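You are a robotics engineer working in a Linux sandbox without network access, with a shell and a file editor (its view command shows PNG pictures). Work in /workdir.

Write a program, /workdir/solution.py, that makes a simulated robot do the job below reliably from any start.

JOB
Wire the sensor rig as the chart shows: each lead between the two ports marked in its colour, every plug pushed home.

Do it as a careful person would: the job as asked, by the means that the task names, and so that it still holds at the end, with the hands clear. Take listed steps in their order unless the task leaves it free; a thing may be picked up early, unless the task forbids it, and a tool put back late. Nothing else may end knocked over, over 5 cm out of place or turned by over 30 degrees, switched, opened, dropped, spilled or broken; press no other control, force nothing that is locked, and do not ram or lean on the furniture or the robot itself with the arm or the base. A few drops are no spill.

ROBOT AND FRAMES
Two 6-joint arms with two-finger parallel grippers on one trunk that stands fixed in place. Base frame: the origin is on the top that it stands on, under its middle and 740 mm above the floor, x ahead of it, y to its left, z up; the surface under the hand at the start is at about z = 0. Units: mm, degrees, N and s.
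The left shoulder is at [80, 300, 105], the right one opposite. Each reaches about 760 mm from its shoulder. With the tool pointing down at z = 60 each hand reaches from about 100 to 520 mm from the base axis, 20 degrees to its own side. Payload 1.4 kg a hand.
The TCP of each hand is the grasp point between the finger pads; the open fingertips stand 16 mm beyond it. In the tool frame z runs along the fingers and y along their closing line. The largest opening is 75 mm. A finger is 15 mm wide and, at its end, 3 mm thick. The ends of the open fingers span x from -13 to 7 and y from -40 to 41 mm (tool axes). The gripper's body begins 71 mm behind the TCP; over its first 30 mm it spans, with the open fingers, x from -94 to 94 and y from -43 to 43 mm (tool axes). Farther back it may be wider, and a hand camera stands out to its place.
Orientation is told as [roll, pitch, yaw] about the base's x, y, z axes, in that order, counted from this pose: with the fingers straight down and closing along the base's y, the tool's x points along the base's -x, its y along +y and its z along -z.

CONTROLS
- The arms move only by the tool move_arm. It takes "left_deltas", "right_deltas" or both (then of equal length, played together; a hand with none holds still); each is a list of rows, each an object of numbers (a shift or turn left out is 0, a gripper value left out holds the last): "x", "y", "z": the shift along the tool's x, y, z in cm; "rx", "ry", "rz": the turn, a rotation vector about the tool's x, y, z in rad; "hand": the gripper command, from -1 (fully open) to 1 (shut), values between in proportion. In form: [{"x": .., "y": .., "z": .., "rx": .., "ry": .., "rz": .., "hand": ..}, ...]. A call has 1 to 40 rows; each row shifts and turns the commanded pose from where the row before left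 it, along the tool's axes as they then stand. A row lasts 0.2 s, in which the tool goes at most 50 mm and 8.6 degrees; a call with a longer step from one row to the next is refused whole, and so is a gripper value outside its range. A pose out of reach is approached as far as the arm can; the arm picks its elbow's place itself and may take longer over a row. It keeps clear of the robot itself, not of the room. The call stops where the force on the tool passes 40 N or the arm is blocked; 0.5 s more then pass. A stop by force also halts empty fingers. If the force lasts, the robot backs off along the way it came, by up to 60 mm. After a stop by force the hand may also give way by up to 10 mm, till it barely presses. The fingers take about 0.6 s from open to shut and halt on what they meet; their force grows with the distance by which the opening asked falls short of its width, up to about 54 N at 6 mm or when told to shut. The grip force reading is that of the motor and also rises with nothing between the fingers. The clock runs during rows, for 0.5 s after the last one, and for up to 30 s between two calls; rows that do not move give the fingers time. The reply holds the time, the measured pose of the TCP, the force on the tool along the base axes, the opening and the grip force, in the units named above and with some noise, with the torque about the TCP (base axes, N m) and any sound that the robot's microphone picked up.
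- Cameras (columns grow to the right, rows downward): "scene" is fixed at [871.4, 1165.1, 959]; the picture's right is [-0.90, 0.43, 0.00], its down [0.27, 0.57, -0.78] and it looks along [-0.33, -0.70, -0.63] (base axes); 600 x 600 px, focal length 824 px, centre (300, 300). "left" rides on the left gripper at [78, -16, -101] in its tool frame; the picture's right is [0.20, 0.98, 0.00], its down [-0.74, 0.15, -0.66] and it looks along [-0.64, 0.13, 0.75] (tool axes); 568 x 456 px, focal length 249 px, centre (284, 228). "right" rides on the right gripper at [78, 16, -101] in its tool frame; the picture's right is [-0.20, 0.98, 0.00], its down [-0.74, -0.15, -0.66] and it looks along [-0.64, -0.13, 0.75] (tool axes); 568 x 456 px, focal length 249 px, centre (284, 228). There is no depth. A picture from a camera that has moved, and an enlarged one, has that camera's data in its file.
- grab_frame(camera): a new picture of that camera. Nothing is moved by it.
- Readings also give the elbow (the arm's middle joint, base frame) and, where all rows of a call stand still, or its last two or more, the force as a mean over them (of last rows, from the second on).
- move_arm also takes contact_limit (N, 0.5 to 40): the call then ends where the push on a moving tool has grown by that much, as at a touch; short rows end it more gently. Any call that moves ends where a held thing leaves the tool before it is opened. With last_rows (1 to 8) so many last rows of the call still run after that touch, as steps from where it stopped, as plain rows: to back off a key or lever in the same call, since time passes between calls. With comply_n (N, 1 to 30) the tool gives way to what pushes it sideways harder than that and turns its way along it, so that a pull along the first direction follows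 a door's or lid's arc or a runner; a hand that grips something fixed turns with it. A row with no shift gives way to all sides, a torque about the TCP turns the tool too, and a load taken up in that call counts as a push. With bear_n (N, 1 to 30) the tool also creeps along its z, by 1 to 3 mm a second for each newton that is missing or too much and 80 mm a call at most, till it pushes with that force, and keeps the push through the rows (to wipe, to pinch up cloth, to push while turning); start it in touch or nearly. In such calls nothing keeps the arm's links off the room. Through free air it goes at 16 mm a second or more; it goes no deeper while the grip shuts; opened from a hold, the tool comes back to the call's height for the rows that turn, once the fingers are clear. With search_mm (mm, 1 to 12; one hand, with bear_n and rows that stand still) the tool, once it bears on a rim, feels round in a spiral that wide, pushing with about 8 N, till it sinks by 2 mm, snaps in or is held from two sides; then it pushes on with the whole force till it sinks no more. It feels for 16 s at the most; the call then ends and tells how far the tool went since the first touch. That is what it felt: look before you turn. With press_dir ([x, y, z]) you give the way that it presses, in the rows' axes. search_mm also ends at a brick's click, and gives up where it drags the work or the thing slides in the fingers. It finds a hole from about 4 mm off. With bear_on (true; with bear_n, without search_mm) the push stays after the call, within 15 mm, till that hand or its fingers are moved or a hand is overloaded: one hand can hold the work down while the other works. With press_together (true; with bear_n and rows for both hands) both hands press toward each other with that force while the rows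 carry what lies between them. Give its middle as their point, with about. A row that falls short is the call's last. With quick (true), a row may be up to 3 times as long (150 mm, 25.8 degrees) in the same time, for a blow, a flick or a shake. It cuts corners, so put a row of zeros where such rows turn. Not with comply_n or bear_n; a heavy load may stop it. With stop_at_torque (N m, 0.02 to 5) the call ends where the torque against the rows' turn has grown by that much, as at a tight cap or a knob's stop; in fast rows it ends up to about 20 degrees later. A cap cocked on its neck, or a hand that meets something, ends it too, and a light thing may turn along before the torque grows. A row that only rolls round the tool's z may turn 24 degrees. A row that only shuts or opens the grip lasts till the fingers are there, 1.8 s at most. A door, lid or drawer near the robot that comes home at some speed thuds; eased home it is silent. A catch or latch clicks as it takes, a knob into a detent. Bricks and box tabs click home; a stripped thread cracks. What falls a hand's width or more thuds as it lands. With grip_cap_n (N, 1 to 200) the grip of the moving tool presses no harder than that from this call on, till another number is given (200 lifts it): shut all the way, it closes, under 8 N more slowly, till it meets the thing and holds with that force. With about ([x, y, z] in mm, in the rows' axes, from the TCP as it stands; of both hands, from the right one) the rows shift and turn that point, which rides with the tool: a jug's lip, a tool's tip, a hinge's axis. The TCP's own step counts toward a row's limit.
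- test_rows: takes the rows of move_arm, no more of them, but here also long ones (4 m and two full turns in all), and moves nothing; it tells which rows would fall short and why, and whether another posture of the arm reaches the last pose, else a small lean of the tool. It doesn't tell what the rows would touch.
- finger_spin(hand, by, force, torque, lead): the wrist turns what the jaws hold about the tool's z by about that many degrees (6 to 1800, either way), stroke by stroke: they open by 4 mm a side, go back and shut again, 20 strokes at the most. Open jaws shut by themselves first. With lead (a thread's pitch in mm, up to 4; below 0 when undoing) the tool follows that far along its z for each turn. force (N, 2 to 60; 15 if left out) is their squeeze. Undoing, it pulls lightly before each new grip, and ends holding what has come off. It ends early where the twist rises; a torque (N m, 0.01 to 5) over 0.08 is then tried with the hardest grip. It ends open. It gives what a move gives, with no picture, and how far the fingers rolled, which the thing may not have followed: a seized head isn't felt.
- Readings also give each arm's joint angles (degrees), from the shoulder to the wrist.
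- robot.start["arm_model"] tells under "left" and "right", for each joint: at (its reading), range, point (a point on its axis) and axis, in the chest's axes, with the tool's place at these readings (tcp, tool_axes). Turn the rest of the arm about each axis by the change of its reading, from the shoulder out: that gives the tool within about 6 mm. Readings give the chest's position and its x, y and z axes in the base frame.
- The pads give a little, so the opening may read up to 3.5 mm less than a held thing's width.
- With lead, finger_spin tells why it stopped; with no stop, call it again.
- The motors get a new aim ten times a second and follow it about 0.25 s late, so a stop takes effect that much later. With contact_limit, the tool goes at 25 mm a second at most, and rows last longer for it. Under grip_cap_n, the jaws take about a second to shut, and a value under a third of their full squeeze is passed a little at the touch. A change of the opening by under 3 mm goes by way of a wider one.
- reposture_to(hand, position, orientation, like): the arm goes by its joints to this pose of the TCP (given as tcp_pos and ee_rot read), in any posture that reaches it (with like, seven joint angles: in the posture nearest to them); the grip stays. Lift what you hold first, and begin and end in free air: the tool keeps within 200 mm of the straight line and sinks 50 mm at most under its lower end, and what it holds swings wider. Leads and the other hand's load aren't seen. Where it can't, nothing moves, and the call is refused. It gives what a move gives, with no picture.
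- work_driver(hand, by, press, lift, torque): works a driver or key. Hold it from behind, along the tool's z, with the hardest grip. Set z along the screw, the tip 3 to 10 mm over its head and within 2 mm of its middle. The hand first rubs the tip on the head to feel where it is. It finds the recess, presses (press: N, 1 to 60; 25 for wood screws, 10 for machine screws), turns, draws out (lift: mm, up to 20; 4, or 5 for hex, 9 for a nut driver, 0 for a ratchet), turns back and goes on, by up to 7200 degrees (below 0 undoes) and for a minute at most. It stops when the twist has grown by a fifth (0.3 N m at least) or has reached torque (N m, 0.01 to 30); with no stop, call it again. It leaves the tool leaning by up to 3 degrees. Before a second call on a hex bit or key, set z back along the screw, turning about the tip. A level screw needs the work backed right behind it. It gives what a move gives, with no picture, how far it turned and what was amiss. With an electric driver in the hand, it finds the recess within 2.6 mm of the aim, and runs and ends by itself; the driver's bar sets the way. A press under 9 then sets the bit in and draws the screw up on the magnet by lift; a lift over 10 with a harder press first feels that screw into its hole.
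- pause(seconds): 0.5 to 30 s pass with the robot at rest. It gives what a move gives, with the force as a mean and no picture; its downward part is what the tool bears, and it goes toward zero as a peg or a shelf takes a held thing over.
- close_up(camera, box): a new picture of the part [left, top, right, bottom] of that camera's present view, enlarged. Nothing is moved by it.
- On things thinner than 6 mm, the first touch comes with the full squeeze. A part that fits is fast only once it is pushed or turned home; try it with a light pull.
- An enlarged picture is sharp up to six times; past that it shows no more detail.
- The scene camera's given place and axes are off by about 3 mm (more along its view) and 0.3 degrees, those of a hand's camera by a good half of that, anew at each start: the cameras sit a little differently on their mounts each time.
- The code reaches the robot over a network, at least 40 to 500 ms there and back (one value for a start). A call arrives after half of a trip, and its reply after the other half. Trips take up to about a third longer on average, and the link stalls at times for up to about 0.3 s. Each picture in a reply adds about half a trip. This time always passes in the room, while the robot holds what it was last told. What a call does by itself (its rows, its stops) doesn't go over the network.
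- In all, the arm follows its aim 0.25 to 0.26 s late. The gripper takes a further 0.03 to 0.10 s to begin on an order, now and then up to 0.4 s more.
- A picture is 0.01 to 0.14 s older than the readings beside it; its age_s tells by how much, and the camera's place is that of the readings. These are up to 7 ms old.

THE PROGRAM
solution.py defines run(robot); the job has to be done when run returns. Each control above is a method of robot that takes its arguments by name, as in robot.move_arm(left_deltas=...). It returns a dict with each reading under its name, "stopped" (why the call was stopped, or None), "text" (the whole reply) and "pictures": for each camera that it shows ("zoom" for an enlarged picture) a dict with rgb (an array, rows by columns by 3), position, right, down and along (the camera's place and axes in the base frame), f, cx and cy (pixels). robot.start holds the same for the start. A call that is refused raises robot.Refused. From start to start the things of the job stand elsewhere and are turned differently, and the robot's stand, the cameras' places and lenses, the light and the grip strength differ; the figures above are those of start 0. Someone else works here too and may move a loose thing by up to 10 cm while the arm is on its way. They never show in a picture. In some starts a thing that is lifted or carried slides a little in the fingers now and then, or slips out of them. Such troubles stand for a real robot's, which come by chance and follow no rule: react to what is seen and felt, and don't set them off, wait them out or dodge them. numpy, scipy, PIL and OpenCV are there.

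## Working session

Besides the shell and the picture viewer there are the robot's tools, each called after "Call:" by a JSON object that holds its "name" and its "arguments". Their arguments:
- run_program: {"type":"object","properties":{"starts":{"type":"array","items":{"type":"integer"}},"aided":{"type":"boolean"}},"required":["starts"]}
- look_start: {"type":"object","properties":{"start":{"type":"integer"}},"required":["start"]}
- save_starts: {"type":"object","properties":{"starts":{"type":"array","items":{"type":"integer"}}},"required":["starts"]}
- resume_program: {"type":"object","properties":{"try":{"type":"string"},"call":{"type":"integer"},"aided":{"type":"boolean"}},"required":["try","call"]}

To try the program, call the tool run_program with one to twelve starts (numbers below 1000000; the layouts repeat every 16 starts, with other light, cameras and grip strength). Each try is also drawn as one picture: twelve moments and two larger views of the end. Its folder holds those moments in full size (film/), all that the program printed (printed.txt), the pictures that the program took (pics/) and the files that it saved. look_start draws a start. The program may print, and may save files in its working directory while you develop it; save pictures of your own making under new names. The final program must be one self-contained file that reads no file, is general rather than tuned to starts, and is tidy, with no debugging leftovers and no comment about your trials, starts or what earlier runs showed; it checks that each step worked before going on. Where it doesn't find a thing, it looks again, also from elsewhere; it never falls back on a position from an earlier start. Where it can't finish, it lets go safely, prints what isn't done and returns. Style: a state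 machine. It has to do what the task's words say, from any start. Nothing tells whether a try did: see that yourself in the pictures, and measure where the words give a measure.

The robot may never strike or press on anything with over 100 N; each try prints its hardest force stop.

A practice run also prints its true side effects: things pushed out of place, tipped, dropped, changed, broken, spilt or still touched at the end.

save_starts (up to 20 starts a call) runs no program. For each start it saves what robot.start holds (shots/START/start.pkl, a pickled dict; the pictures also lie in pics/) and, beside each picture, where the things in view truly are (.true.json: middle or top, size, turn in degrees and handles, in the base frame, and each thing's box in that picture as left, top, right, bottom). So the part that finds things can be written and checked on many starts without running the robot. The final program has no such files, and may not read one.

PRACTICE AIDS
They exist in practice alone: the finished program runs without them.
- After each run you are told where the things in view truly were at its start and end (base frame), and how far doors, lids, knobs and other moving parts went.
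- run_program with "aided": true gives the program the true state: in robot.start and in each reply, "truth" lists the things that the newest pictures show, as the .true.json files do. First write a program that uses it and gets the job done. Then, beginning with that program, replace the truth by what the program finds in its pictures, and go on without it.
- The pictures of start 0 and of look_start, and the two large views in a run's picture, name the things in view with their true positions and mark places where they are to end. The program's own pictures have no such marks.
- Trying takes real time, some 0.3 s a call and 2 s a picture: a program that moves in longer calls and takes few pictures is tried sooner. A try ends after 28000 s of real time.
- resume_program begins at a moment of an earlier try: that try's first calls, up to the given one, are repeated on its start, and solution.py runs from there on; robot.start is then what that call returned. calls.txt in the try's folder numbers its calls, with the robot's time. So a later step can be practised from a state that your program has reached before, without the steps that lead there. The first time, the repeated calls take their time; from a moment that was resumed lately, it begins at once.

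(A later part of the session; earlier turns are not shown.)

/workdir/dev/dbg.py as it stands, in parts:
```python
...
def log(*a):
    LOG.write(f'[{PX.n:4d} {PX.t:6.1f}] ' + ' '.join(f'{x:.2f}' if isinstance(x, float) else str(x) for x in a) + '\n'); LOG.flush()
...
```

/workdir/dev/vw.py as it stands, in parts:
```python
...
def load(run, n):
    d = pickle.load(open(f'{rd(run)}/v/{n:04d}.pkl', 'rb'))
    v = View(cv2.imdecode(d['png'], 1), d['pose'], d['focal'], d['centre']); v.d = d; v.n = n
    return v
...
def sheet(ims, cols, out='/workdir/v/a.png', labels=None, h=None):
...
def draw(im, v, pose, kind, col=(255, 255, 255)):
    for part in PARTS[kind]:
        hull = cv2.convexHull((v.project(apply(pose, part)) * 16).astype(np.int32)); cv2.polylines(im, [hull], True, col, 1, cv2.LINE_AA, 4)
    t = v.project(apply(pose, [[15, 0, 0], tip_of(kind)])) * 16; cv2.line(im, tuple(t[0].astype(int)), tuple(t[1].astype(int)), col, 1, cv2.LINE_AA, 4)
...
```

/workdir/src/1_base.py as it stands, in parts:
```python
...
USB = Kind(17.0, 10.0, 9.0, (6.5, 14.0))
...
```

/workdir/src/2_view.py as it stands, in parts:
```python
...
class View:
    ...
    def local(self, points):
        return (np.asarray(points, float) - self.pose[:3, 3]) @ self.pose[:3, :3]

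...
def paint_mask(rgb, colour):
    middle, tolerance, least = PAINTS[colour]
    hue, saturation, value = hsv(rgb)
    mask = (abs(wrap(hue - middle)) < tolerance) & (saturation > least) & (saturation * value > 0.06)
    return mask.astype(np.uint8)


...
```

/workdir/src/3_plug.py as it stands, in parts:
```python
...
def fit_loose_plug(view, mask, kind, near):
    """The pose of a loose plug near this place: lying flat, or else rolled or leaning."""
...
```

```bash
cd /workdir; cat > dev/lg.sh <<'E'
#!/bin/bash
# lg.sh run_start from to [pattern to drop]
r=$(printf "/workdir/runs/%03d_start%s" ${1%_*} ${1#*_})
awk -v a=${2:-0} -v b=${3:-99999} '{n=substr($0,2,4)+0} n>=a && n<=b' $r/log.txt | grep -vE "${4:-^XXX}" | sed -E 's/ +/ /g; s/\[ /[/g; s/ \]/]/g' | cut -c1-170
E
chmod +x dev/lg.sh; dev/lg.sh 19_0 20 135; head -1 runs/019_start0/log.txt
```

```text
[20 34.2] loose v20 q 0.67 [-230.4 -164.7 4.8] az 27 el 1 roll -18 (0.7s)
[20 34.2] grasp ('[-230.5 -162.5 16.2] az 27 el 6 roll 10', 33.0, 19, True) (0.1s)
[20 34.2] STATE pick blue 6
[20 34.2] grasp ('[-230.5 -162.5 16.2] az 27 el 6 roll 10', 33.0, 19, True) (0.1s)
[21 41.6] move [-257. -149.3 46.6] az 27 el 2 roll 6 err [-0.5 -0.6 2.6] 0.5deg o 32.60 
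[22 42.9] move [-257. -149.3 46.6] az 27 el 2 roll 6 err [-0.5 -1. -1.6] 0.2deg o 32.60 
[23 42.9] loose v23 q 0.80 [-226.1 -167.5 -6.2] az 28 el 1 roll -7 (0.2s)
[23 42.9] grasp None (1.3s)
[23 42.9] STATE search blue 6
[24 48.4] move [-210. -172.5 139.7] az -19 el -10 roll 0 err [-1. -0.3 -3.1] 0.7deg o 32.60 
[25 48.4] spots v25 [[-222, -162], [-206, -199]]
[26 48.4] loose v26 q 0.81 [-232.2 -162.9 -8.2] az 28 el -2 roll -6 (0.2s)
[26 48.4] grasp None (1.3s)
[27 48.4] loose v27 q 0.88 [-215.1 -199.9 -13.7] az 29 el -11 roll -10 (0.2s)
[27 48.4] grasp None (1.4s)
[28 48.4] spots v28 [[-237, -169], [-212, -200]]
[29 48.4] loose v29 q 0.62 [-230.2 -164.6 4.8] az 26 el 2 roll -16 (0.6s)
[29 48.4] grasp ('[-230.5 -162.5 16.2] az 27 el 7 roll 10', 33.0, 18, True) (0.1s)
[29 48.4] STATE pick blue 6
[29 48.4] grasp ('[-230.5 -162.5 16.2] az 27 el 7 roll 10', 33.0, 18, True) (0.1s)
[30 58.6] move [-261.5 -148. 45.3] az 27 el 2 roll 5 err [-0.2 0.5 -0.7] 0.1deg o 32.60 
[31 58.6] loose v31 q 0.79 [-225.6 -168.9 -9.2] az 27 el -1 roll -19 (0.9s)
[31 58.6] grasp None (1.3s)
[31 58.6] STATE search blue 6
[32 64.7] move [-209.8 -172.4 139.7] az -19 el -10 roll 0 err [-0.6 -0.5 -3.] 0.8deg o 32.60 
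[33 64.7] spots v33 [[-222, -162], [-203, -197]]
[34 64.7] loose v34 q 0.78 [-232.2 -162.6 -7.9] az 28 el -3 roll -4 (0.2s)
[34 64.7] grasp None (1.0s)
[35 64.7] loose v35 q 0.87 [-215.4 -199.6 -14.1] az 29 el -10 roll -10 (0.2s)
[35 64.7] grasp None (1.5s)
[36 64.7] spots v36 [[-237, -169], [-208, -198]]
[37 64.7] loose v37 q 0.74 [-151.7 -148.4 -86.8] az 33 el 26 roll 28 (0.8s)
[37 64.7] grasp None (1.3s)
[38 64.7] loose v38 q 0.74 [-110.2 -184.1 -111.4] az 34 el 27 roll 23 (0.8s)
[38 64.7] grasp None (1.5s)
[39 77.4] move [-230.4 -105.8 132.5] az -27 el -15 roll 0 err [1.5 -0.6 -0.9] 0.2deg o 32.60 
[40 77.4] spots v40 [[-223, -162], [-208, -199], [-892, 87]]
[41 77.4] loose v41 q 0.88 [-236. -165.9 -16.6] az 29 el -17 roll -16 (0.1s)
[41 77.4] grasp None (1.1s)
[42 77.4] loose v42 q 0.65 [-215.6 -204.2 -15.2] az 27 el -7 roll 14 (0.8s)
[42 77.4] grasp None (1.6s)
[43 85.2] move [-238.4 -243.6 134.9] az -8 el -10 roll 0 err [-0.7 0.7 -3.6] 0.7deg o 32.60 
[44 85.2] spots v44 [[-867, 100], [-220, -163], [-203, -198]]
[45 85.2] loose v45 q 0.93 [-228.1 -163.7 -1.9] az 29 el -3 roll -14 (0.5s)
[45 85.2] grasp ('[-232.7 -166.2 11.7] az 29 el 12 roll 0', 33.0, 38, True) (0.2s)
[45 85.2] STATE pick blue 6
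[45 85.2] grasp ('[-232.7 -166.2 11.7] az 29 el 12 roll 0', 33.0, 38, True) (0.2s)
[46 90.2] move [-232.7 -166.2 49.7] az 29 el 12 roll 0 err [-0.9 -0.3 0.1] 0.2deg o 32.60 
[47 90.2] loose v47 q 0.94 [-225.4 -163.7 -3.9] az 27 el -7 roll 1 (0.2s)
[47 90.2] grasp None (1.4s)
[47 90.2] STATE search blue 6
[48 95.6] move [-218.9 -167.6 134.4] az -20 el -5 roll 0 err [-0.3 0.2 -3.8] 0.8deg o 32.60 
[49 95.6] spots v49 [[-222, -163], [-204, -198]]
[50 95.6] loose v50 q 0.85 [-231.5 -163.2 -9.8] az 29 el -6 roll -13 (0.3s)
[50 95.6] grasp None (1.9s)
[51 95.6] loose v51 q 0.93 [-212.5 -200.4 -10.6] az 28 el -9 roll -6 (0.4s)
[51 95.6] grasp None (1.7s)
[52 95.6] spots v52 [[-237, -169], [-208, -198]]
[53 95.6] loose v53 q 0.60 [-230.1 -163.6 4.4] az 27 el -4 roll -1 (0.9s)
[53 95.6] grasp ('[-230. -163.6 17.8] az 27 el 11 roll 0', 33.0, 1, True) (0.1s)
[53 95.6] STATE pick blue 6
[53 95.6] grasp ('[-230. -163.6 17.8] az 27 el 11 roll 0', 33.0, 1, True) (0.2s)
[54 107.4] move [-230. -163.7 55.8] az 27 el 11 roll 0 err [-0.8 0.5 0.1] 0.2deg o 32.60 
[55 107.4] loose v55 q 0.94 [-225.8 -164.9 -5.8] az 26 el -8 roll 2 (0.4s)
[55 107.4] grasp None (1.9s)
[55 107.4] STATE search blue 6
[56 113.6] move [-209.7 -171.5 139.3] az -20 el -10 roll 0 err [-0.3 -0.1 -2.] 0.5deg o 32.60 
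[57 113.6] spots v57 [[-222, -163], [-204, -197]]
[58 113.6] loose v58 q 0.76 [-232. -163.3 -7.2] az 27 el -0 roll -2 (0.2s)
[58 113.6] grasp None (1.3s)
[59 113.6] loose v59 q 0.89 [-215.4 -199.9 -14.3] az 29 el -11 roll -10 (0.3s)
[59 113.6] grasp None (1.5s)
[60 113.6] spots v60 [[-237, -169], [-212, -200]]
[61 113.6] loose v61 q 0.61 [-230. -163.6 4.4] az 27 el -4 roll -1 (0.8s)
[61 113.6] grasp ('[-230.1 -163.6 17.8] az 27 el 11 roll 0', 33.0, 1, True) (0.2s)
[61 113.6] STATE pick blue 6
[61 113.6] grasp ('[-230.1 -163.6 17.8] az 27 el 11 roll 0', 33.0, 1, True) (0.2s)
[62 124.4] move [-230. -163.7 55.8] az 27 el 11 roll 0 err [0.2 -1.6 -1.7] 0.3deg o 32.60 
[63 125.6] move [-230. -163.7 55.8] az 27 el 11 roll 0 err [-0.1 0.2 -0.6] 0.2deg o 32.60 
[64 125.6] loose v64 q 0.94 [-225.6 -164.5 -5.4] az 26 el -7 roll 2 (0.4s)
[64 125.6] grasp None (1.6s)
[64 125.6] STATE search blue 6
[65 131.6] move [-209.7 -171.5 139.3] az -20 el -10 roll 0 err [-0.5 1.3 -2.4] 0.4deg o 32.60 
[66 131.6] spots v66 [[-222, -162], [-205, -198]]
[67 131.6] loose v67 q 0.82 [-232.5 -162.7 -8.8] az 28 el -2 roll -10 (0.3s)
[67 131.6] grasp None (1.7s)
[68 131.6] loose v68 q 0.79 [-209.8 -199.6 1.5] az 27 el 2 roll 6 (0.2s)
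[68 131.6] grasp ('[-211. -200.2 14.8] az 27 el 17 roll 0', 33.0, 14, True) (0.1s)
[68 131.6] STATE pick blue 6
[68 131.6] grasp ('[-211. -200.2 14.8] az 27 el 17 roll 0', 33.0, 14, True) (0.1s)
[69 139.3] move [-211. -200.2 52.8] az 27 el 17 roll 0 err [-0.8 0.4 1.] 0.4deg o 32.60 
[70 139.3] loose v70 q 0.94 [-206.2 -199.9 -2.5] az 27 el -6 roll -1 (0.3s)
[70 139.3] grasp ('[-210.3 -201.9 11.4] az 27 el 9 roll 0', 33.0, 27, True) (0.2s)
[71 142.2] move [-210.2 -201.9 11.3] az 27 el 9 roll 0 err [-1. -0.1 3.2] 0.2deg o 32.60 
[72 143.4] grip 0.00 60.00 -> 15.90
[73 145.1] move [-210.2 -201.9 64.3] az 27 el 9 roll 0 err [-0.3 -0.8 -4.2] 0.5deg o 15.90 tip [-184. -189.8 40.6]
[74 145.1] held v74 q 0.53 phi 80.1 c [-0.3 1. 17.4] tip [23.3 1.5 21.5] o 15.90 (0.1s)
[74 145.1] STATE turn blue 6
[74 145.1] turning ((-155, -80, 0), '[-163.8 -79.1 52.1] az 0 el -35 roll 0') (0.2s)
[75 149.1] move [-171.8 -79.2 52.1] az -0 el -35 roll 0 err [0.1 1.6 0.9] 0.3deg o 15.80 tip [-164.9 -78.9 21.9]
[76 150.6] grip 0.00 1.00 -> 16.70
[77 154.6] move [-156.6 -79.1 65.6] az -0 el -3 roll 0 err [1.8 -0.7 -0.3] 0.7deg LEAN o 16.70 tip [-132.7 -81.7 42.6]
[78 156.0] move [-170.6 -79.1 65.6] az -0 el -3 roll 0 err [0.1 -1.2 -0.8] 0.6deg o 16.70 tip [-148.3 -82.1 42.1]
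[79 157.6] grip 0.00 60.00 -> 16.10
[80 159.1] move [-181.6 -79.1 110.6] az -0 el -3 roll 0 err [0.5 0.3 -0.6] 0.4deg o 16.10 tip [-159. -80.5 87.3]
[81 159.1] held v81 q 0.49 phi 24.7 c [-6.9 0.6 21.8] tip [3.1 0.8 43.6] o 16.10 (0.5s)
[81 159.1] STATE insert blue 6
[82 162.7] move [-116.6 -49. 85.9] az -1 el -25 roll -1 err [0.3 1.2 0.8] 0.6deg o 16.10 tip [-131.4 -47.6 45.7]
[83 162.7] held v83 q 0.41 phi 24.1 c [-6.5 0.5 21.4] tip [3.3 0.8 43.3] o 16.10 (0.1s)
[83 162.7] port [([-0.3, 0.4], 0.88)]
[84 164.4] move [-117.6 -48.8 82.8] az -1 el -24 roll -1 err [1.8 0.5 -0.5] 0.5deg o 16.10 tip [-130.2 -48.3 41.4]
[85 165.4] move [-117.6 -48.8 82.8] az -1 el -24 roll -1 err [0.4 1. -1.] 0.1deg o 16.10 tip [-131.8 -47.6 40.9]
[86 166.6] move [-117.6 -48.8 82.8] az -1 el -24 roll -1 err [0.2 0.4 -1.] 0.2deg o 16.10 tip [-132.1 -48.3 40.9]
[87 167.6] move [-117.6 -48.8 80.3] az -1 el -24 roll -1 err [-0.2 0.5 0.7] 0.2deg o 16.10 tip [-132.5 -48.1 40.1]
[88 168.7] move [-117.6 -48.8 80.3] az -1 el -24 roll -1 err [0.2 0.3 0.1] 0.2deg o 16.10 tip [-131.9 -48.3 39.5]
[89 170.4] move [-117.6 -48.8 71.8] az -1 el -24 roll -1 err [-1.6 0.3 2.7] 0.4deg o 16.10 tip [-134. -48.4 33.7]
[90 172.3] move [-117.6 -48.8 70.5] az -1 el -24 roll -1 err [-0.4 0.3 0.8] 0.3deg LEAN o 16.10 tip [-132.7 -48.3 30.5]
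[91 174.4] heard snap
[91 174.4] move [-117.6 -48.8 67.8] az -1 el -24 roll -1 err [0.5 -0.4 -3.3] 0.7deg LEAN o 16.10 tip [-131.3 -49.3 23.5]
[92 175.8] move [-117.6 -48.8 67.8] az -1 el -24 roll -1 err [-1.9 0.2 -1.5] 0.3deg o 16.10 tip [-134.2 -48.5 25.5]
[92 175.8] STATE release blue 6
[93 177.1] grip 30.10 None -> 30.20
[94 178.6] move [-117.6 -48.9 137.8] az -1 el -24 roll -1 err [-0.4 -0.8 -2.8] 0.5deg o 30.20 tip [-132.5 -49.8 94.1]
[94 178.6] STATE choose blue 6
[95 178.6] STATE search blue 3
[96 178.6] spots v96 [[-201, -139], [-148, 40], [-122, 28]]
[97 178.6] loose v97 q 0.87 [-200. -141.2 5.] az -83 el -6 roll -14 (0.3s)
[97 178.6] grasp ('[-197.9 -141.4 18.] az -81 el 8 roll 10', 33.0, 6, True) (0.2s)
[97 178.6] STATE pick blue 3
[97 178.6] grasp ('[-197.9 -141.4 18.] az -81 el 8 roll 10', 33.0, 6, True) (0.2s)
[98 185.5] move [-191.4 -140.6 55.4] az -81 el 9 roll 10 err [-1.6 -1.2 2.5] 0.9deg o 32.90 
[99 186.6] move [-191.4 -140.6 55.4] az -81 el 9 roll 10 err [-0.1 -0.5 -0.4] 0.3deg o 32.90 
[100 186.6] loose v100 q 0.54 [-204.1 -137.4 -5.1] az -97 el -19 roll -71 (0.6s)
[100 186.6] grasp None (1.8s)
[100 186.6] STATE search blue 3
[101 193.1] move [-191.1 -145.9 141.2] az -24 el -5 roll 0 err [0.1 0.4 -0.1] 0.5deg o 32.90 
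[102 193.1] spots v102 [[-202, -142], [-151, 24], [-260, 90], [-173, 43], [-190, 58], [-209, 70]]
[103 193.1] loose v103 q 0.76 [-200.4 -142.8 2.1] az -90 el -2 roll -86 (0.7s)
[103 193.1] grasp ('[-200.4 -142.2 11.9] az -90 el 13 roll 0', 26.0, 24, True) (0.1s)
[103 193.1] STATE pick blue 3
[103 193.1] grasp ('[-200.4 -142.2 11.9] az -90 el 13 roll 0', 26.0, 24, True) (0.1s)
[104 198.8] move [-200.4 -142.3 49.9] az -90 el 13 roll -0 err [-0.4 -1.1 0.6] 0.3deg o 25.70 
[105 198.8] loose v105 q 0.84 [-200.8 -138.1 -6.1] az -91 el -13 roll -77 (0.5s)
[105 198.8] grasp None (1.0s)
[105 198.8] STATE search blue 3
[106 204.5] move [-191.5 -147.4 138.4] az -24 el -5 roll 0 err [-0.3 0.3 -3.8] 0.9deg o 25.70 
[107 204.5] spots v107 [[-202, -140], [-151, 28], [-178, 55], [-265, 97], [-200, 69]]
[108 204.5] loose v108 q 0.76 [-199.9 -143. 3.8] az -90 el -1 roll -86 (0.5s)
[108 204.5] grasp ('[-199.9 -142.1 13.6] az -90 el 14 roll 0', 26.0, 17, True) (0.1s)
[108 204.5] STATE pick blue 3
[108 204.5] grasp ('[-199.9 -142.1 13.6] az -90 el 14 roll 0', 26.0, 17, True) (0.1s)
[109 210.2] move [-199.9 -142.2 51.6] az -90 el 14 roll -0 err [0.7 -0.6 -2.9] 0.7deg o 25.70 
[110 211.3] move [-199.9 -142.2 51.6] az -90 el 14 roll -0 err [0.8 -0.1 -2.4] 0.5deg o 25.70 
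[111 212.3] move [-199.9 -142.2 51.6] az -90 el 14 roll -0 err [0.2 0.6 0.2] 0.2deg o 25.70 
[112 212.3] loose v112 q 0.84 [-200.9 -139. -5.9] az -91 el -10 roll 79 (0.7s)
[112 212.3] grasp None (1.7s)
[112 212.3] STATE search blue 3
[113 219.0] move [-191. -147.6 140.1] az -24 el -5 roll 0 err [-0.2 0.4 0.2] 0.5deg o 25.70 
[114 219.0] spots v114 [[-202, -143], [-152, 24], [-168, 40], [-261, 92], [-220, 77]]
[115 219.0] loose v115 q 0.77 [-200.5 -143. 2.] az -90 el -2 roll -86 (0.7s)
[115 219.0] grasp ('[-200.5 -142.4 11.9] az -90 el 13 roll -0', 26.0, 25, True) (0.2s)
[115 219.0] STATE pick blue 3
[115 219.0] grasp ('[-200.5 -142.4 11.9] az -90 el 13 roll -0', 26.0, 25, True) (0.2s)
[116 224.9] move [-200.5 -142.4 49.9] az -90 el 13 roll -0 err [0.2 -0.1 3.3] 0.5deg o 25.70 
[117 225.9] move [-200.5 -142.4 49.9] az -90 el 13 roll -0 err [-0.6 -1.3 1.5] 0.3deg o 25.70 
[118 227.0] move [-200.5 -142.4 49.9] az -90 el 13 roll -0 err [-0.7 0. -0.4] 0.2deg o 25.70 
[119 227.0] loose v119 q 0.83 [-200.2 -138.3 -4.6] az -91 el -14 roll -75 (0.7s)
[119 227.0] grasp None (1.7s)
[119 227.0] STATE search blue 3
[120 233.7] move [-191.6 -147.6 138.3] az -24 el -5 roll 0 err [-0.6 1.3 -3.5] 0.9deg o 25.70 
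[121 233.7] spots v121 [[-201, -138], [-151, 26], [-170, 44], [-198, 66], [-263, 95], [-219, 79]]
[122 233.7] loose v122 q 0.79 [-200.2 -143. 2.9] az -90 el -1 roll -86 (0.7s)
[122 233.7] grasp ('[-200.2 -142.3 12.7] az -90 el 14 roll 0', 26.0, 21, True) (0.1s)
[122 233.7] STATE pick blue 3
[122 233.7] grasp ('[-200.2 -142.3 12.7] az -90 el 14 roll 0', 26.0, 21, True) (0.1s)
[123 239.6] move [-200.2 -142.3 50.7] az -90 el 14 roll -0 err [-0.4 0.2 -0.2] 0.1deg o 25.70 
[124 239.6] loose v124 q 0.83 [-200.2 -137.7 -6.4] az -91 el -12 roll 78 (0.5s)
[124 239.6] grasp None (1.0s)
[124 239.6] STATE search blue 3
[125 245.5] move [-191.3 -147.7 139.2] az -24 el -5 roll 0 err [-0.6 1.5 -3.7] 0.7deg o 25.70 
[126 245.5] spots v126 [[-202, -143], [-151, 25], [-171, 45], [-263, 95], [-199, 67]]
[127 245.5] loose v127 q 0.77 [-200.4 -142.9 2.9] az -90 el -2 roll -85 (1.2s)
[127 245.5] grasp ('[-200.4 -142.2 12.8] az -90 el 13 roll 0', 26.0, 21, True) (0.2s)
[127 245.5] STATE pick blue 3
[127 245.5] grasp ('[-200.4 -142.2 12.8] az -90 el 13 roll 0', 26.0, 21, True) (0.1s)
[128 251.8] move [-200.4 -142.3 50.8] az -90 el 13 roll -0 err [-1.3 0.7 0.7] 0.2deg o 25.70 
[129 251.8] loose v129 q 0.84 [-200. -138.1 -4.7] az -91 el -14 roll 76 (0.7s)
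[129 251.8] grasp None (1.8s)
[129 251.8] STATE search blue 3
[130 258.8] move [-191.5 -147.5 139.2] az -24 el -5 roll 0 err [-0.4 1.8 -2.9] 0.7deg o 25.70 
[131 258.8] spots v131 [[-202, -134], [-151, 25], [-170, 44], [-264, 95], [-202, 68]]
[132 258.8] loose v132 q 0.80 [-200.7 -142.8 2.3] az -90 el -2 roll -86 (1.2s)
[132 258.8] grasp ('[-200.7 -142.1 12.2] az -90 el 13 roll -0', 26.0, 23, True) (0.1s)
[132 258.8] STATE pick blue 3
[132 258.8] grasp ('[-200.7 -142.1 12.2] az -90 el 13 roll -0', 26.0, 23, True) (0.1s)
[133 265.1] move [-200.7 -142.2 50.2] az -90 el 13 roll -0 err [-0.7 2.1 -0.6] 0.1deg o 25.70 
[134 266.1] move [-200.7 -142.2 50.2] az -90 el 13 roll -0 err [0.1 0.3 -1.8] 0.3deg o 25.70 
[135 266.1] loose v135 q 0.83 [-200.7 -138.5 -6.1] az -91 el -12 roll -77 (1.3s)
[135 266.1] grasp None (2.4s)
[135 266.1] STATE put_aside blue 3
[   0    0.0] /workdir/runs/019_start0
```

```bash
cd /workdir/dev; cat > t_f.py <<'E'
from vw import *
ims=[];labs=[]
for run,n,near in [('19_0',47,(-229,-163,5)),('19_0',45,(-229,-163,5)),('19_0',26,(-229,-163,5)),('19_0',70,(-209,-200,5)),('19_0',105,(-200,-142,8)),('19_0',103,(-200,-142,8))]:
    v=load(run,n); kind=USB; m=paint_mask(v.rgb,'blue').astype(np.float32)
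    f=fit_loose_plug(v,m,kind,np.array(near,float)); im=v.rgb.copy(); draw(im,v,f.pose,kind); ims.append(im); labs.append(f'{run}:{n}')
    print(n,f.quality,f.pose[:3,3], v.local(f.pose[:3,3]))
sheet(ims,3,labels=labs)
E
python3 t_f.py
```

```text
47 0.9259259259259259 [-225.44 -163.74   -4.08] [  0.91 -40.44 171.04]
45 0.8790322580645161 [-229.09 -162.64   -4.98] [ -75.57 -122.98  206.05]
26 0.8 [-232.37 -162.9    -8.49] [  -2.87 -104.19  238.98]
70 0.9444444444444444 [-206.24 -199.87   -2.58] [  0.07 -34.25 177.2 ]
105 0.7634408602150538 [-200.69 -137.76   -4.5 ] [ -2.49 -27.22 179.61]
103 0.7843137254901961 [-199.35 -143.16    4.73] [  2.15 -97.82 230.46]
```

View /workdir/v/a.png

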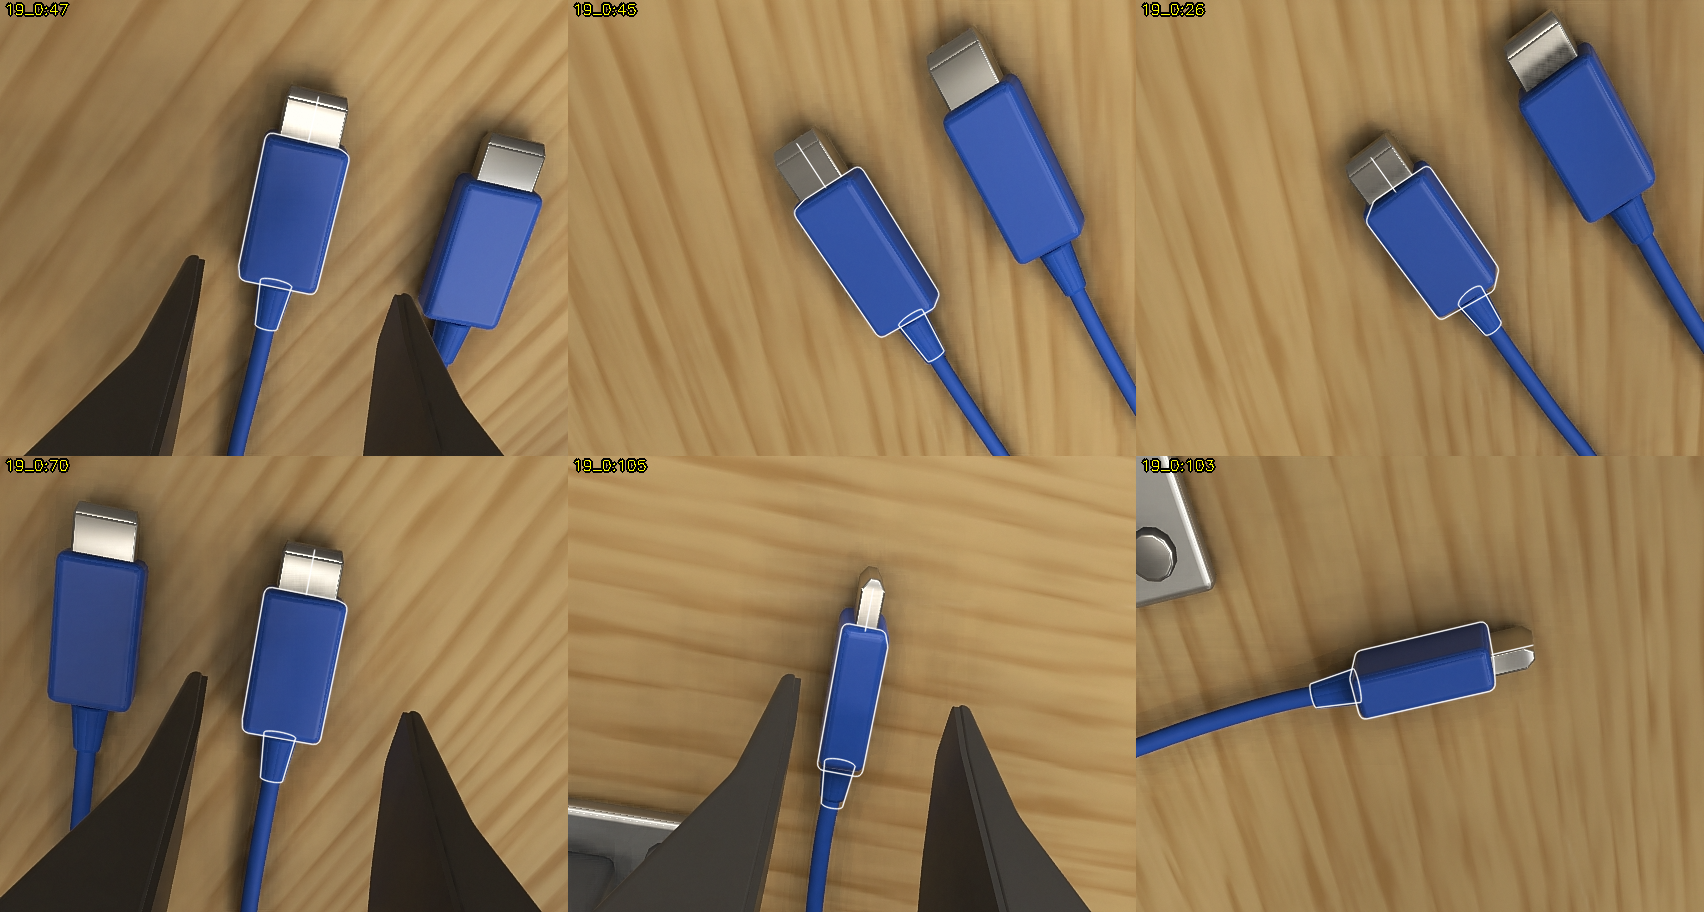

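```bash
cd /workdir; dev/lg.sh 19_1 19 170 "grasp|move.*o 75" | head -120
```

```text
[19 33.0] ports 11 reach 16.0 miss 2.70 (0.3s)
[19 33.0] ports 11 reach 3.0 miss 0.20 (0.2s)
[19 33.0] learn [6.91, -16.27, 0.64, 0.5, 0.22, 9.45, -0.13, 0.53, 0.06, -4.32, 1.5, -2.9, -1.77, -0.57, -2.31, 0.03, -0.25, -0.02] (0.1s)
[19 33.0] STATE study_chart None None
[21 37.8] ports 12 reach 20.0 miss 17.50 (0.4s)
[22 37.8] chart {'purple': [0, 10], 'yellow': [1, 7], 'red': [2, 8], 'blue': [3, 6], 'green': [4, 9], 'orange': [5, 11]} [71.1 234. 138.2] az 4 el -0 roll 64
[22 37.8] STATE choose None None
[22 37.8] STATE search yellow 1
[23 37.8] spots v23 [[-285, 22], [-264, -14]]
[24 37.8] loose v24 q 0.96 [-280.9 27.3 -1.1] az 18 el -12 roll 1 (0.2s)
[25 37.8] loose v25 q 0.97 [-271.7 -11.6 -1.5] az 18 el -12 roll 1 (0.2s)
[25 37.8] STATE pick yellow 7
[26 45.1] move [-272.1 -14.5 50.] az 53 el 5 roll -7 err [0.8 -3.1 -4.6] 1.1deg o 27.10 
[27 45.9] move [-272.1 -14.5 50.] az 53 el 5 roll -7 err [-7.5 3.9 12.3] 2.9deg o 27.10 
[28 47.0] move [-272.1 -14.5 50.] az 53 el 5 roll -7 err [4.2 -1.3 -8.1] 1.5deg o 27.10 
[29 47.0] loose v29 q 0.75 [-278.8 -7.5 3.7] az 13 el -3 roll 0 (0.5s)
[30 51.0] move [-278.6 -2.8 51.9] az 13 el -20 roll -2 err [8.1 -3.6 -14.6] 3.2deg o 27.10 
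[31 51.8] move [-278.6 -2.8 51.9] az 13 el -20 roll -2 err [-0.3 0.7 -2.9] 0.4deg o 27.10 
[32 52.7] move [-278.6 -2.8 51.9] az 13 el -20 roll -2 err [-8.9 6.8 16.6] 4.1deg o 27.10 
[33 52.7] loose v33 q 0.75 [-276.9 -11.8 1.2] az 14 el 5 roll -0 (0.5s)
[34 55.3] move [-271.8 -10.4 13.1] az 14 el -20 roll 0 err [-9.6 10.7 32.1] 5.6deg o 27.10 
[35 56.4] grip 0.00 60.00 -> 9.60
[36 57.9] move [-281.8 -3.2 67.4] az 15 el -22 roll -3 err [3.1 1.5 -5.8] 1.1deg o 9.60 tip [-244.5 -8.1 21.6]
[37 57.9] held v37 q 0.00 phi 118.2 c [18.5 0. 38.6] tip [44. -0. 24.9] o 9.60 (0.0s)
[37 57.9] held v37 q 0.00 phi 118.2 c [18.5 0. 38.6] tip [44. -0. 24.9] o 9.60 (0.1s)
[38 59.3] heard thud
[38 59.3] grip 27.00 None -> 26.50
[39 60.2] move [-271.8 -10.4 51.1] az 14 el -20 roll 0 err [-3.2 4.7 10.5] 2.4deg o 26.50 tip [-244.6 3.3 22.2]
[39 60.2] STATE search yellow 7
[40 63.1] move [-235. -37.3 127.5] az -34 el -20 roll 0 err [1.3 1.3 1.2] 0.4deg o 26.50 tip [-206.7 -54.9 90.3]
[41 63.1] spots v41 [[-286, 29], [-281, -1]]
[42 63.1] loose v42 q 0.78 [-289.5 25.7 -0.9] az 5 el 8 roll 0 (0.2s)
[43 63.1] loose v43 q 0.75 [-285.7 -4. -0.9] az 10 el 7 roll 0 (0.5s)
[43 63.1] STATE pick yellow 7
[44 70.7] move [-320.9 21.8 58.] az -157 el 13 roll 8 err [2.2 0.7 -2.8] 0.6deg o 26.50 tip [-364.5 6.6 40.8]
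[45 71.7] move [-320.9 21.8 58.] az -157 el 13 roll 8 err [-5.9 4.8 8.1] 2.5deg o 26.50 tip [-373.2 11. 52.9]
[46 72.6] move [-320.9 21.8 58.] az -157 el 13 roll 8 err [-0.7 2. -23.] 1.2deg o 26.50 tip [-367.3 7.7 20.3]
[47 72.6] loose v47 q 0.96 [-280.1 -4.1 -8.1] az 14 el 5 roll -0 (0.2s)
[47 72.6] STATE search yellow 7
[48 78.7] move [-248.9 -29.7 128.1] az -34 el -20 roll 0 err [3.5 -2.6 -14.7] 3.4deg o 26.50 tip [-216.6 -52.3 76.9]
[49 78.7] spots v49 [[-284, 26], [-281, -3]]
[50 78.7] loose v50 q 0.79 [-290.3 27.7 1.9] az 6 el 8 roll 0 (0.2s)
[51 78.7] loose v51 q 0.78 [-287.9 -1.5 0.5] az 11 el 6 roll -0 (0.2s)
[51 78.7] STATE pick yellow 1
[52 82.9] move [-281.3 22.4 50.1] az -6 el -23 roll -2 err [9.4 -9.6 -25.7] 4.7deg o 26.50 tip [-238.4 8.4 -13.3]
[53 83.8] move [-281.3 22.4 50.1] az -6 el -23 roll -2 err [9.2 -7.5 -31.] 4.8deg o 26.50 tip [-238.5 10.4 -18.5]
[54 84.7] move [-281.3 22.4 50.1] az -6 el -23 roll -2 err [7.8 -6.3 -28.4] 4.3deg o 26.50 tip [-240.2 11.8 -16.2]
[55 84.7] loose v55 q 0.38 [-377.9 30. -48.2] az 17 el -34 roll 2 (0.6s)
[55 84.7] STATE search yellow 1
[56 88.3] move [-245.7 -6.1 126.5] az -37 el -25 roll 0 err [4. -0.1 -12.] 2.5deg o 26.50 tip [-216.6 -24.7 74.6]
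[57 88.3] spots v57 [[-620, 9], [-668, -2], [-559, 16], [-488, 90], [-386, 53], [-398, 98], [-459, 92]]
[58 88.3] loose v58 q 0.00 [-463.7 78.2 3.9] az 158 el -7 roll -1 (0.2s)
[59 88.3] loose v59 q 0.35 [-410. 58. -14.9] az 8 el 3 roll 0 (0.4s)
[60 88.3] loose v60 q 0.00 [-416.5 80. 5.5] az 0 el 0 roll 0 (0.1s)
[61 88.3] loose v61 q 0.00 [-477. 74.2 5.5] az 0 el 0 roll 0 (0.1s)
[62 88.3] spots v62 [[-269, -5]]
[63 88.3] loose v63 q 0.96 [-283.5 4.3 -22.] az 18 el -9 roll 1 (0.2s)
[64 94.3] move [-216.7 15.4 139.3] az -40 el -25 roll 0 err [1. -0.4 -17.5] 3.3deg o 26.50 tip [-191.5 -5.4 82.3]
[65 94.3] spots v65 [[-277, 25], [-275, -4]]
[66 94.3] loose v66 q 0.81 [-285.5 27. -0.4] az 10 el 2 roll 0 (0.9s)
[67 94.3] loose v67 q 0.70 [-284.8 -3.9 0.8] az 10 el 9 roll -0 (1.0s)
[67 94.3] STATE pick yellow 7
[68 102.6] move [-310.5 15.1 57.5] az -157 el 14 roll 4 err [1.5 5.4 -27.6] 1.6deg o 26.50 tip [-354.3 3. 15.8]
[69 103.5] move [-310.5 15.1 57.5] az -157 el 14 roll 4 err [-7.9 4.7 19.1] 3.8deg o 26.50 tip [-364.6 3. 64.5]
[70 104.4] move [-310.5 15.1 57.5] az -157 el 14 roll 4 err [-0.7 -1.4 -13.7] 1.3deg o 26.50 tip [-356.5 -3.8 29.7]
[71 104.4] loose v71 q 0.95 [-277.4 -6.4 -7.1] az 14 el 5 roll -0 (0.3s)
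[71 104.4] STATE search yellow 7
[72 110.8] move [-248.1 -29.6 129.8] az -34 el -20 roll 0 err [5.7 -4.2 -6.6] 3.0deg o 26.50 tip [-213.9 -53.8 86.5]
[73 110.8] spots v73 [[-283, 25], [-278, -3]]
[74 110.8] loose v74 q 0.79 [-290.1 26.8 0.9] az 6 el 8 roll 0 (0.3s)
[75 110.8] loose v75 q 0.81 [-287.4 -2.4 -0.2] az 12 el 5 roll -0 (0.4s)
[75 110.8] STATE pick yellow 1
[76 115.5] move [-281.2 21.5 49.2] az -6 el -22 roll -2 err [12.4 -9.2 -20.4] 5.1deg o 26.50 tip [-234.8 7.9 -8.5]
[77 116.5] move [-281.2 21.5 49.2] az -6 el -22 roll -2 err [1.6 -1.8 7.2] 0.3deg o 26.50 tip [-248.6 17.4 16.4]
[78 117.5] move [-281.2 21.5 49.2] az -6 el -22 roll -2 err [5.1 -3.1 -11.4] 2.2deg o 26.50 tip [-243.7 15.2 -0.9]
[79 117.5] loose v79 q 0.77 [-288.2 31.1 3.3] az 11 el -2 roll 0 (0.2s)
[80 124.0] move [-301.7 41.5 57.3] az -155 el 19 roll 6 err [2.1 2.1 -20.3] 1.5deg o 26.50 tip [-345.6 24.7 27.1]
[81 124.8] move [-301.7 41.5 57.3] az -155 el 19 roll 6 err [-2.5 3.6 -8.7] 0.4deg o 26.50 tip [-350.4 26.5 39.3]
[82 125.8] move [-301.7 41.5 57.3] az -155 el 19 roll 6 err [-3.8 3.7 -8.1] 0.8deg o 26.50 tip [-351.6 26.5 40.]
[83 125.8] loose v83 q 0.60 [-293.5 33.6 7.6] az 11 el 2 roll -0 (0.8s)
[84 129.0] move [-295.1 33.6 21.5] az -157 el 23 roll -0 err [-3. -1.6 13.9] 1.3deg o 26.30 tip [-344.5 12.3 30.5]
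[85 130.1] grip 0.00 60.00 -> 9.70
[86 131.8] move [-302.6 41.7 76.5] az -155 el 25 roll 5 err [-6.9 4.1 0.4] 2.0deg o 9.70 tip [-278.2 55.8 49.]
[87 131.8] held v87 q 0.42 phi -127.5 c [-6.7 1. 17.2] tip [-29.7 0. -0.5] o 9.70 (0.1s)
[87 131.8] STATE lay_down yellow 1
[87 131.8] laydown [-38.7 -180.9 26.9] az -172 el 25 roll 0 (0.1s)
[88 135.7] move [-38.7 -180.8 41.8] az -172 el 25 roll 0 err [0.1 -2.9 -0.7] 3.4deg o 9.70 tip [-11.3 -180.6 29.8]
[89 136.8] move [-38.7 -180.8 26.8] az -172 el 25 roll 0 err [-1.7 1.8 2.1] 2.9deg o 9.70 tip [-13.2 -175.9 17.5]
[90 137.9] grip 25.00 None -> 24.80
[91 139.0] move [-38.6 -180.8 86.6] az -172 el 25 roll 0 err [-1.2 0.1 1.6] 2.9deg o 24.80 tip [-12.6 -177.5 76.9]
[91 139.0] STATE search yellow 1
[92 144.2] move [-47.7 -177.2 126.1] az -32 el -0 roll -0 err [-2.7 -1.1 0.7] 2.8deg o 24.80 
[93 144.2] spots v93 [[-30, -178]]
[94 144.2] loose v94 q 0.82 [-38.6 -176. 1.6] az -5 el 0 roll -0 (0.3s)
[94 144.2] STATE pick yellow 7
[95 148.0] move [-39.6 -175.9 52.3] az -5 el 15 roll 0 err [-4.2 -1.1 3.5] 2.5deg o 26.60 
[96 148.8] move [-39.6 -175.9 52.3] az -5 el 15 roll 0 err [-0.2 -1.9 -1.3] 1.5deg o 26.60 
[97 149.7] move [-39.6 -175.9 52.3] az -5 el 15 roll 0 err [-1.3 -0.1 -1.1] 0.5deg o 26.60 
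[98 149.7] loose v98 q 0.85 [-37.3 -174.5 1.5] az -6 el -1 roll 0 (0.3s)
[99 152.2] move [-38. -174.4 14.3] az -6 el 14 roll 0 err [-0.3 0.4 0.2] 0.3deg o 26.60 
[100 153.2] grip 0.00 60.00 -> 9.80
[101 154.8] move [-38. -174.4 67.3] az -6 el 14 roll 0 err [0. 0.5 -2.2] 0.2deg o 9.80 tip [-8. -177.3 51.7]
[102 154.8] held v102 q 0.34 phi 74.0 c [-1.5 0.3 13.1] tip [26.4 0.8 21.1] o 9.80 (0.1s)
[102 154.8] held v102 q 0.38 phi 56.6 c [-7.2 1.9 20.8] tip [17. 3.4 36.7] o 9.80 (0.7s)
[102 154.8] STATE turn yellow 7
[102 154.8] turning ((-155, -80, 0), '[-166.3 -78.3 59.7] az 0 el -12 roll 0') (0.1s)
[103 158.2] move [-174.3 -78.3 59.6] az 0 el -12 roll 0 err [1. 1.6 0.7] 0.5deg o 9.80 tip [-164.1 -79.8 20.9]
[104 159.5] grip 0.00 1.00 -> 10.60
[105 163.3] move [-152.5 -78.3 70.1] az 0 el -3 roll 0 err [11.5 -0.1 -0.1] 2.8deg LEAN o 10.60 tip [-124.2 -82. 33.3]
[106 165.3] move [-166.5 -78.3 70.1] az 0 el -3 roll 0 err [0.8 1.8 0.1] 0.4deg o 10.60 tip [-150.6 -79.7 32.7]
[107 166.7] grip 0.00 60.00 -> 9.70
[108 167.9] move [-183.5 -74.6 114.5] az 0 el -4 roll -1 err [1.4 3.8 0.9] 0.3deg o 9.70 tip [-167.9 -73.6 77.4]
[109 167.9] held v109 q 0.32 phi 67.0 c [-8.4 2.4 22.] tip [18.3 3.5 33.3] o 9.70 (0.2s)
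[109 167.9] held v109 q 0.34 phi 59.4 c [-0.8 -0.6 7.9] tip [24.1 1.4 22.6] o 9.70 (0.9s)
[109 167.9] STATE turn yellow 7
[109 167.9] turning ((-155, -66, 0), '[-174.8 -66.6 48.7] az 0 el -14 roll 0') (0.2s)
[110 171.2] move [-182.8 -66.6 48.6] az 0 el -14 roll 0 err [-0.7 3.5 2.4] 0.6deg o 9.70 tip [-166. -64.2 23.]
[111 172.1] move [-182.8 -66.6 48.6] az 0 el -14 roll 0 err [1.1 1.2 -0.8] 0.2deg o 9.70 tip [-163.9 -66.7 20.]
[112 173.6] grip 0.00 1.00 -> 10.60
[113 176.7] move [-160.6 -66.6 57.5] az 0 el -3 roll 0 err [-3.3 0.6 -0.7] 1.2deg LEAN o 10.60 tip [-141.5 -67.3 32.5]
```

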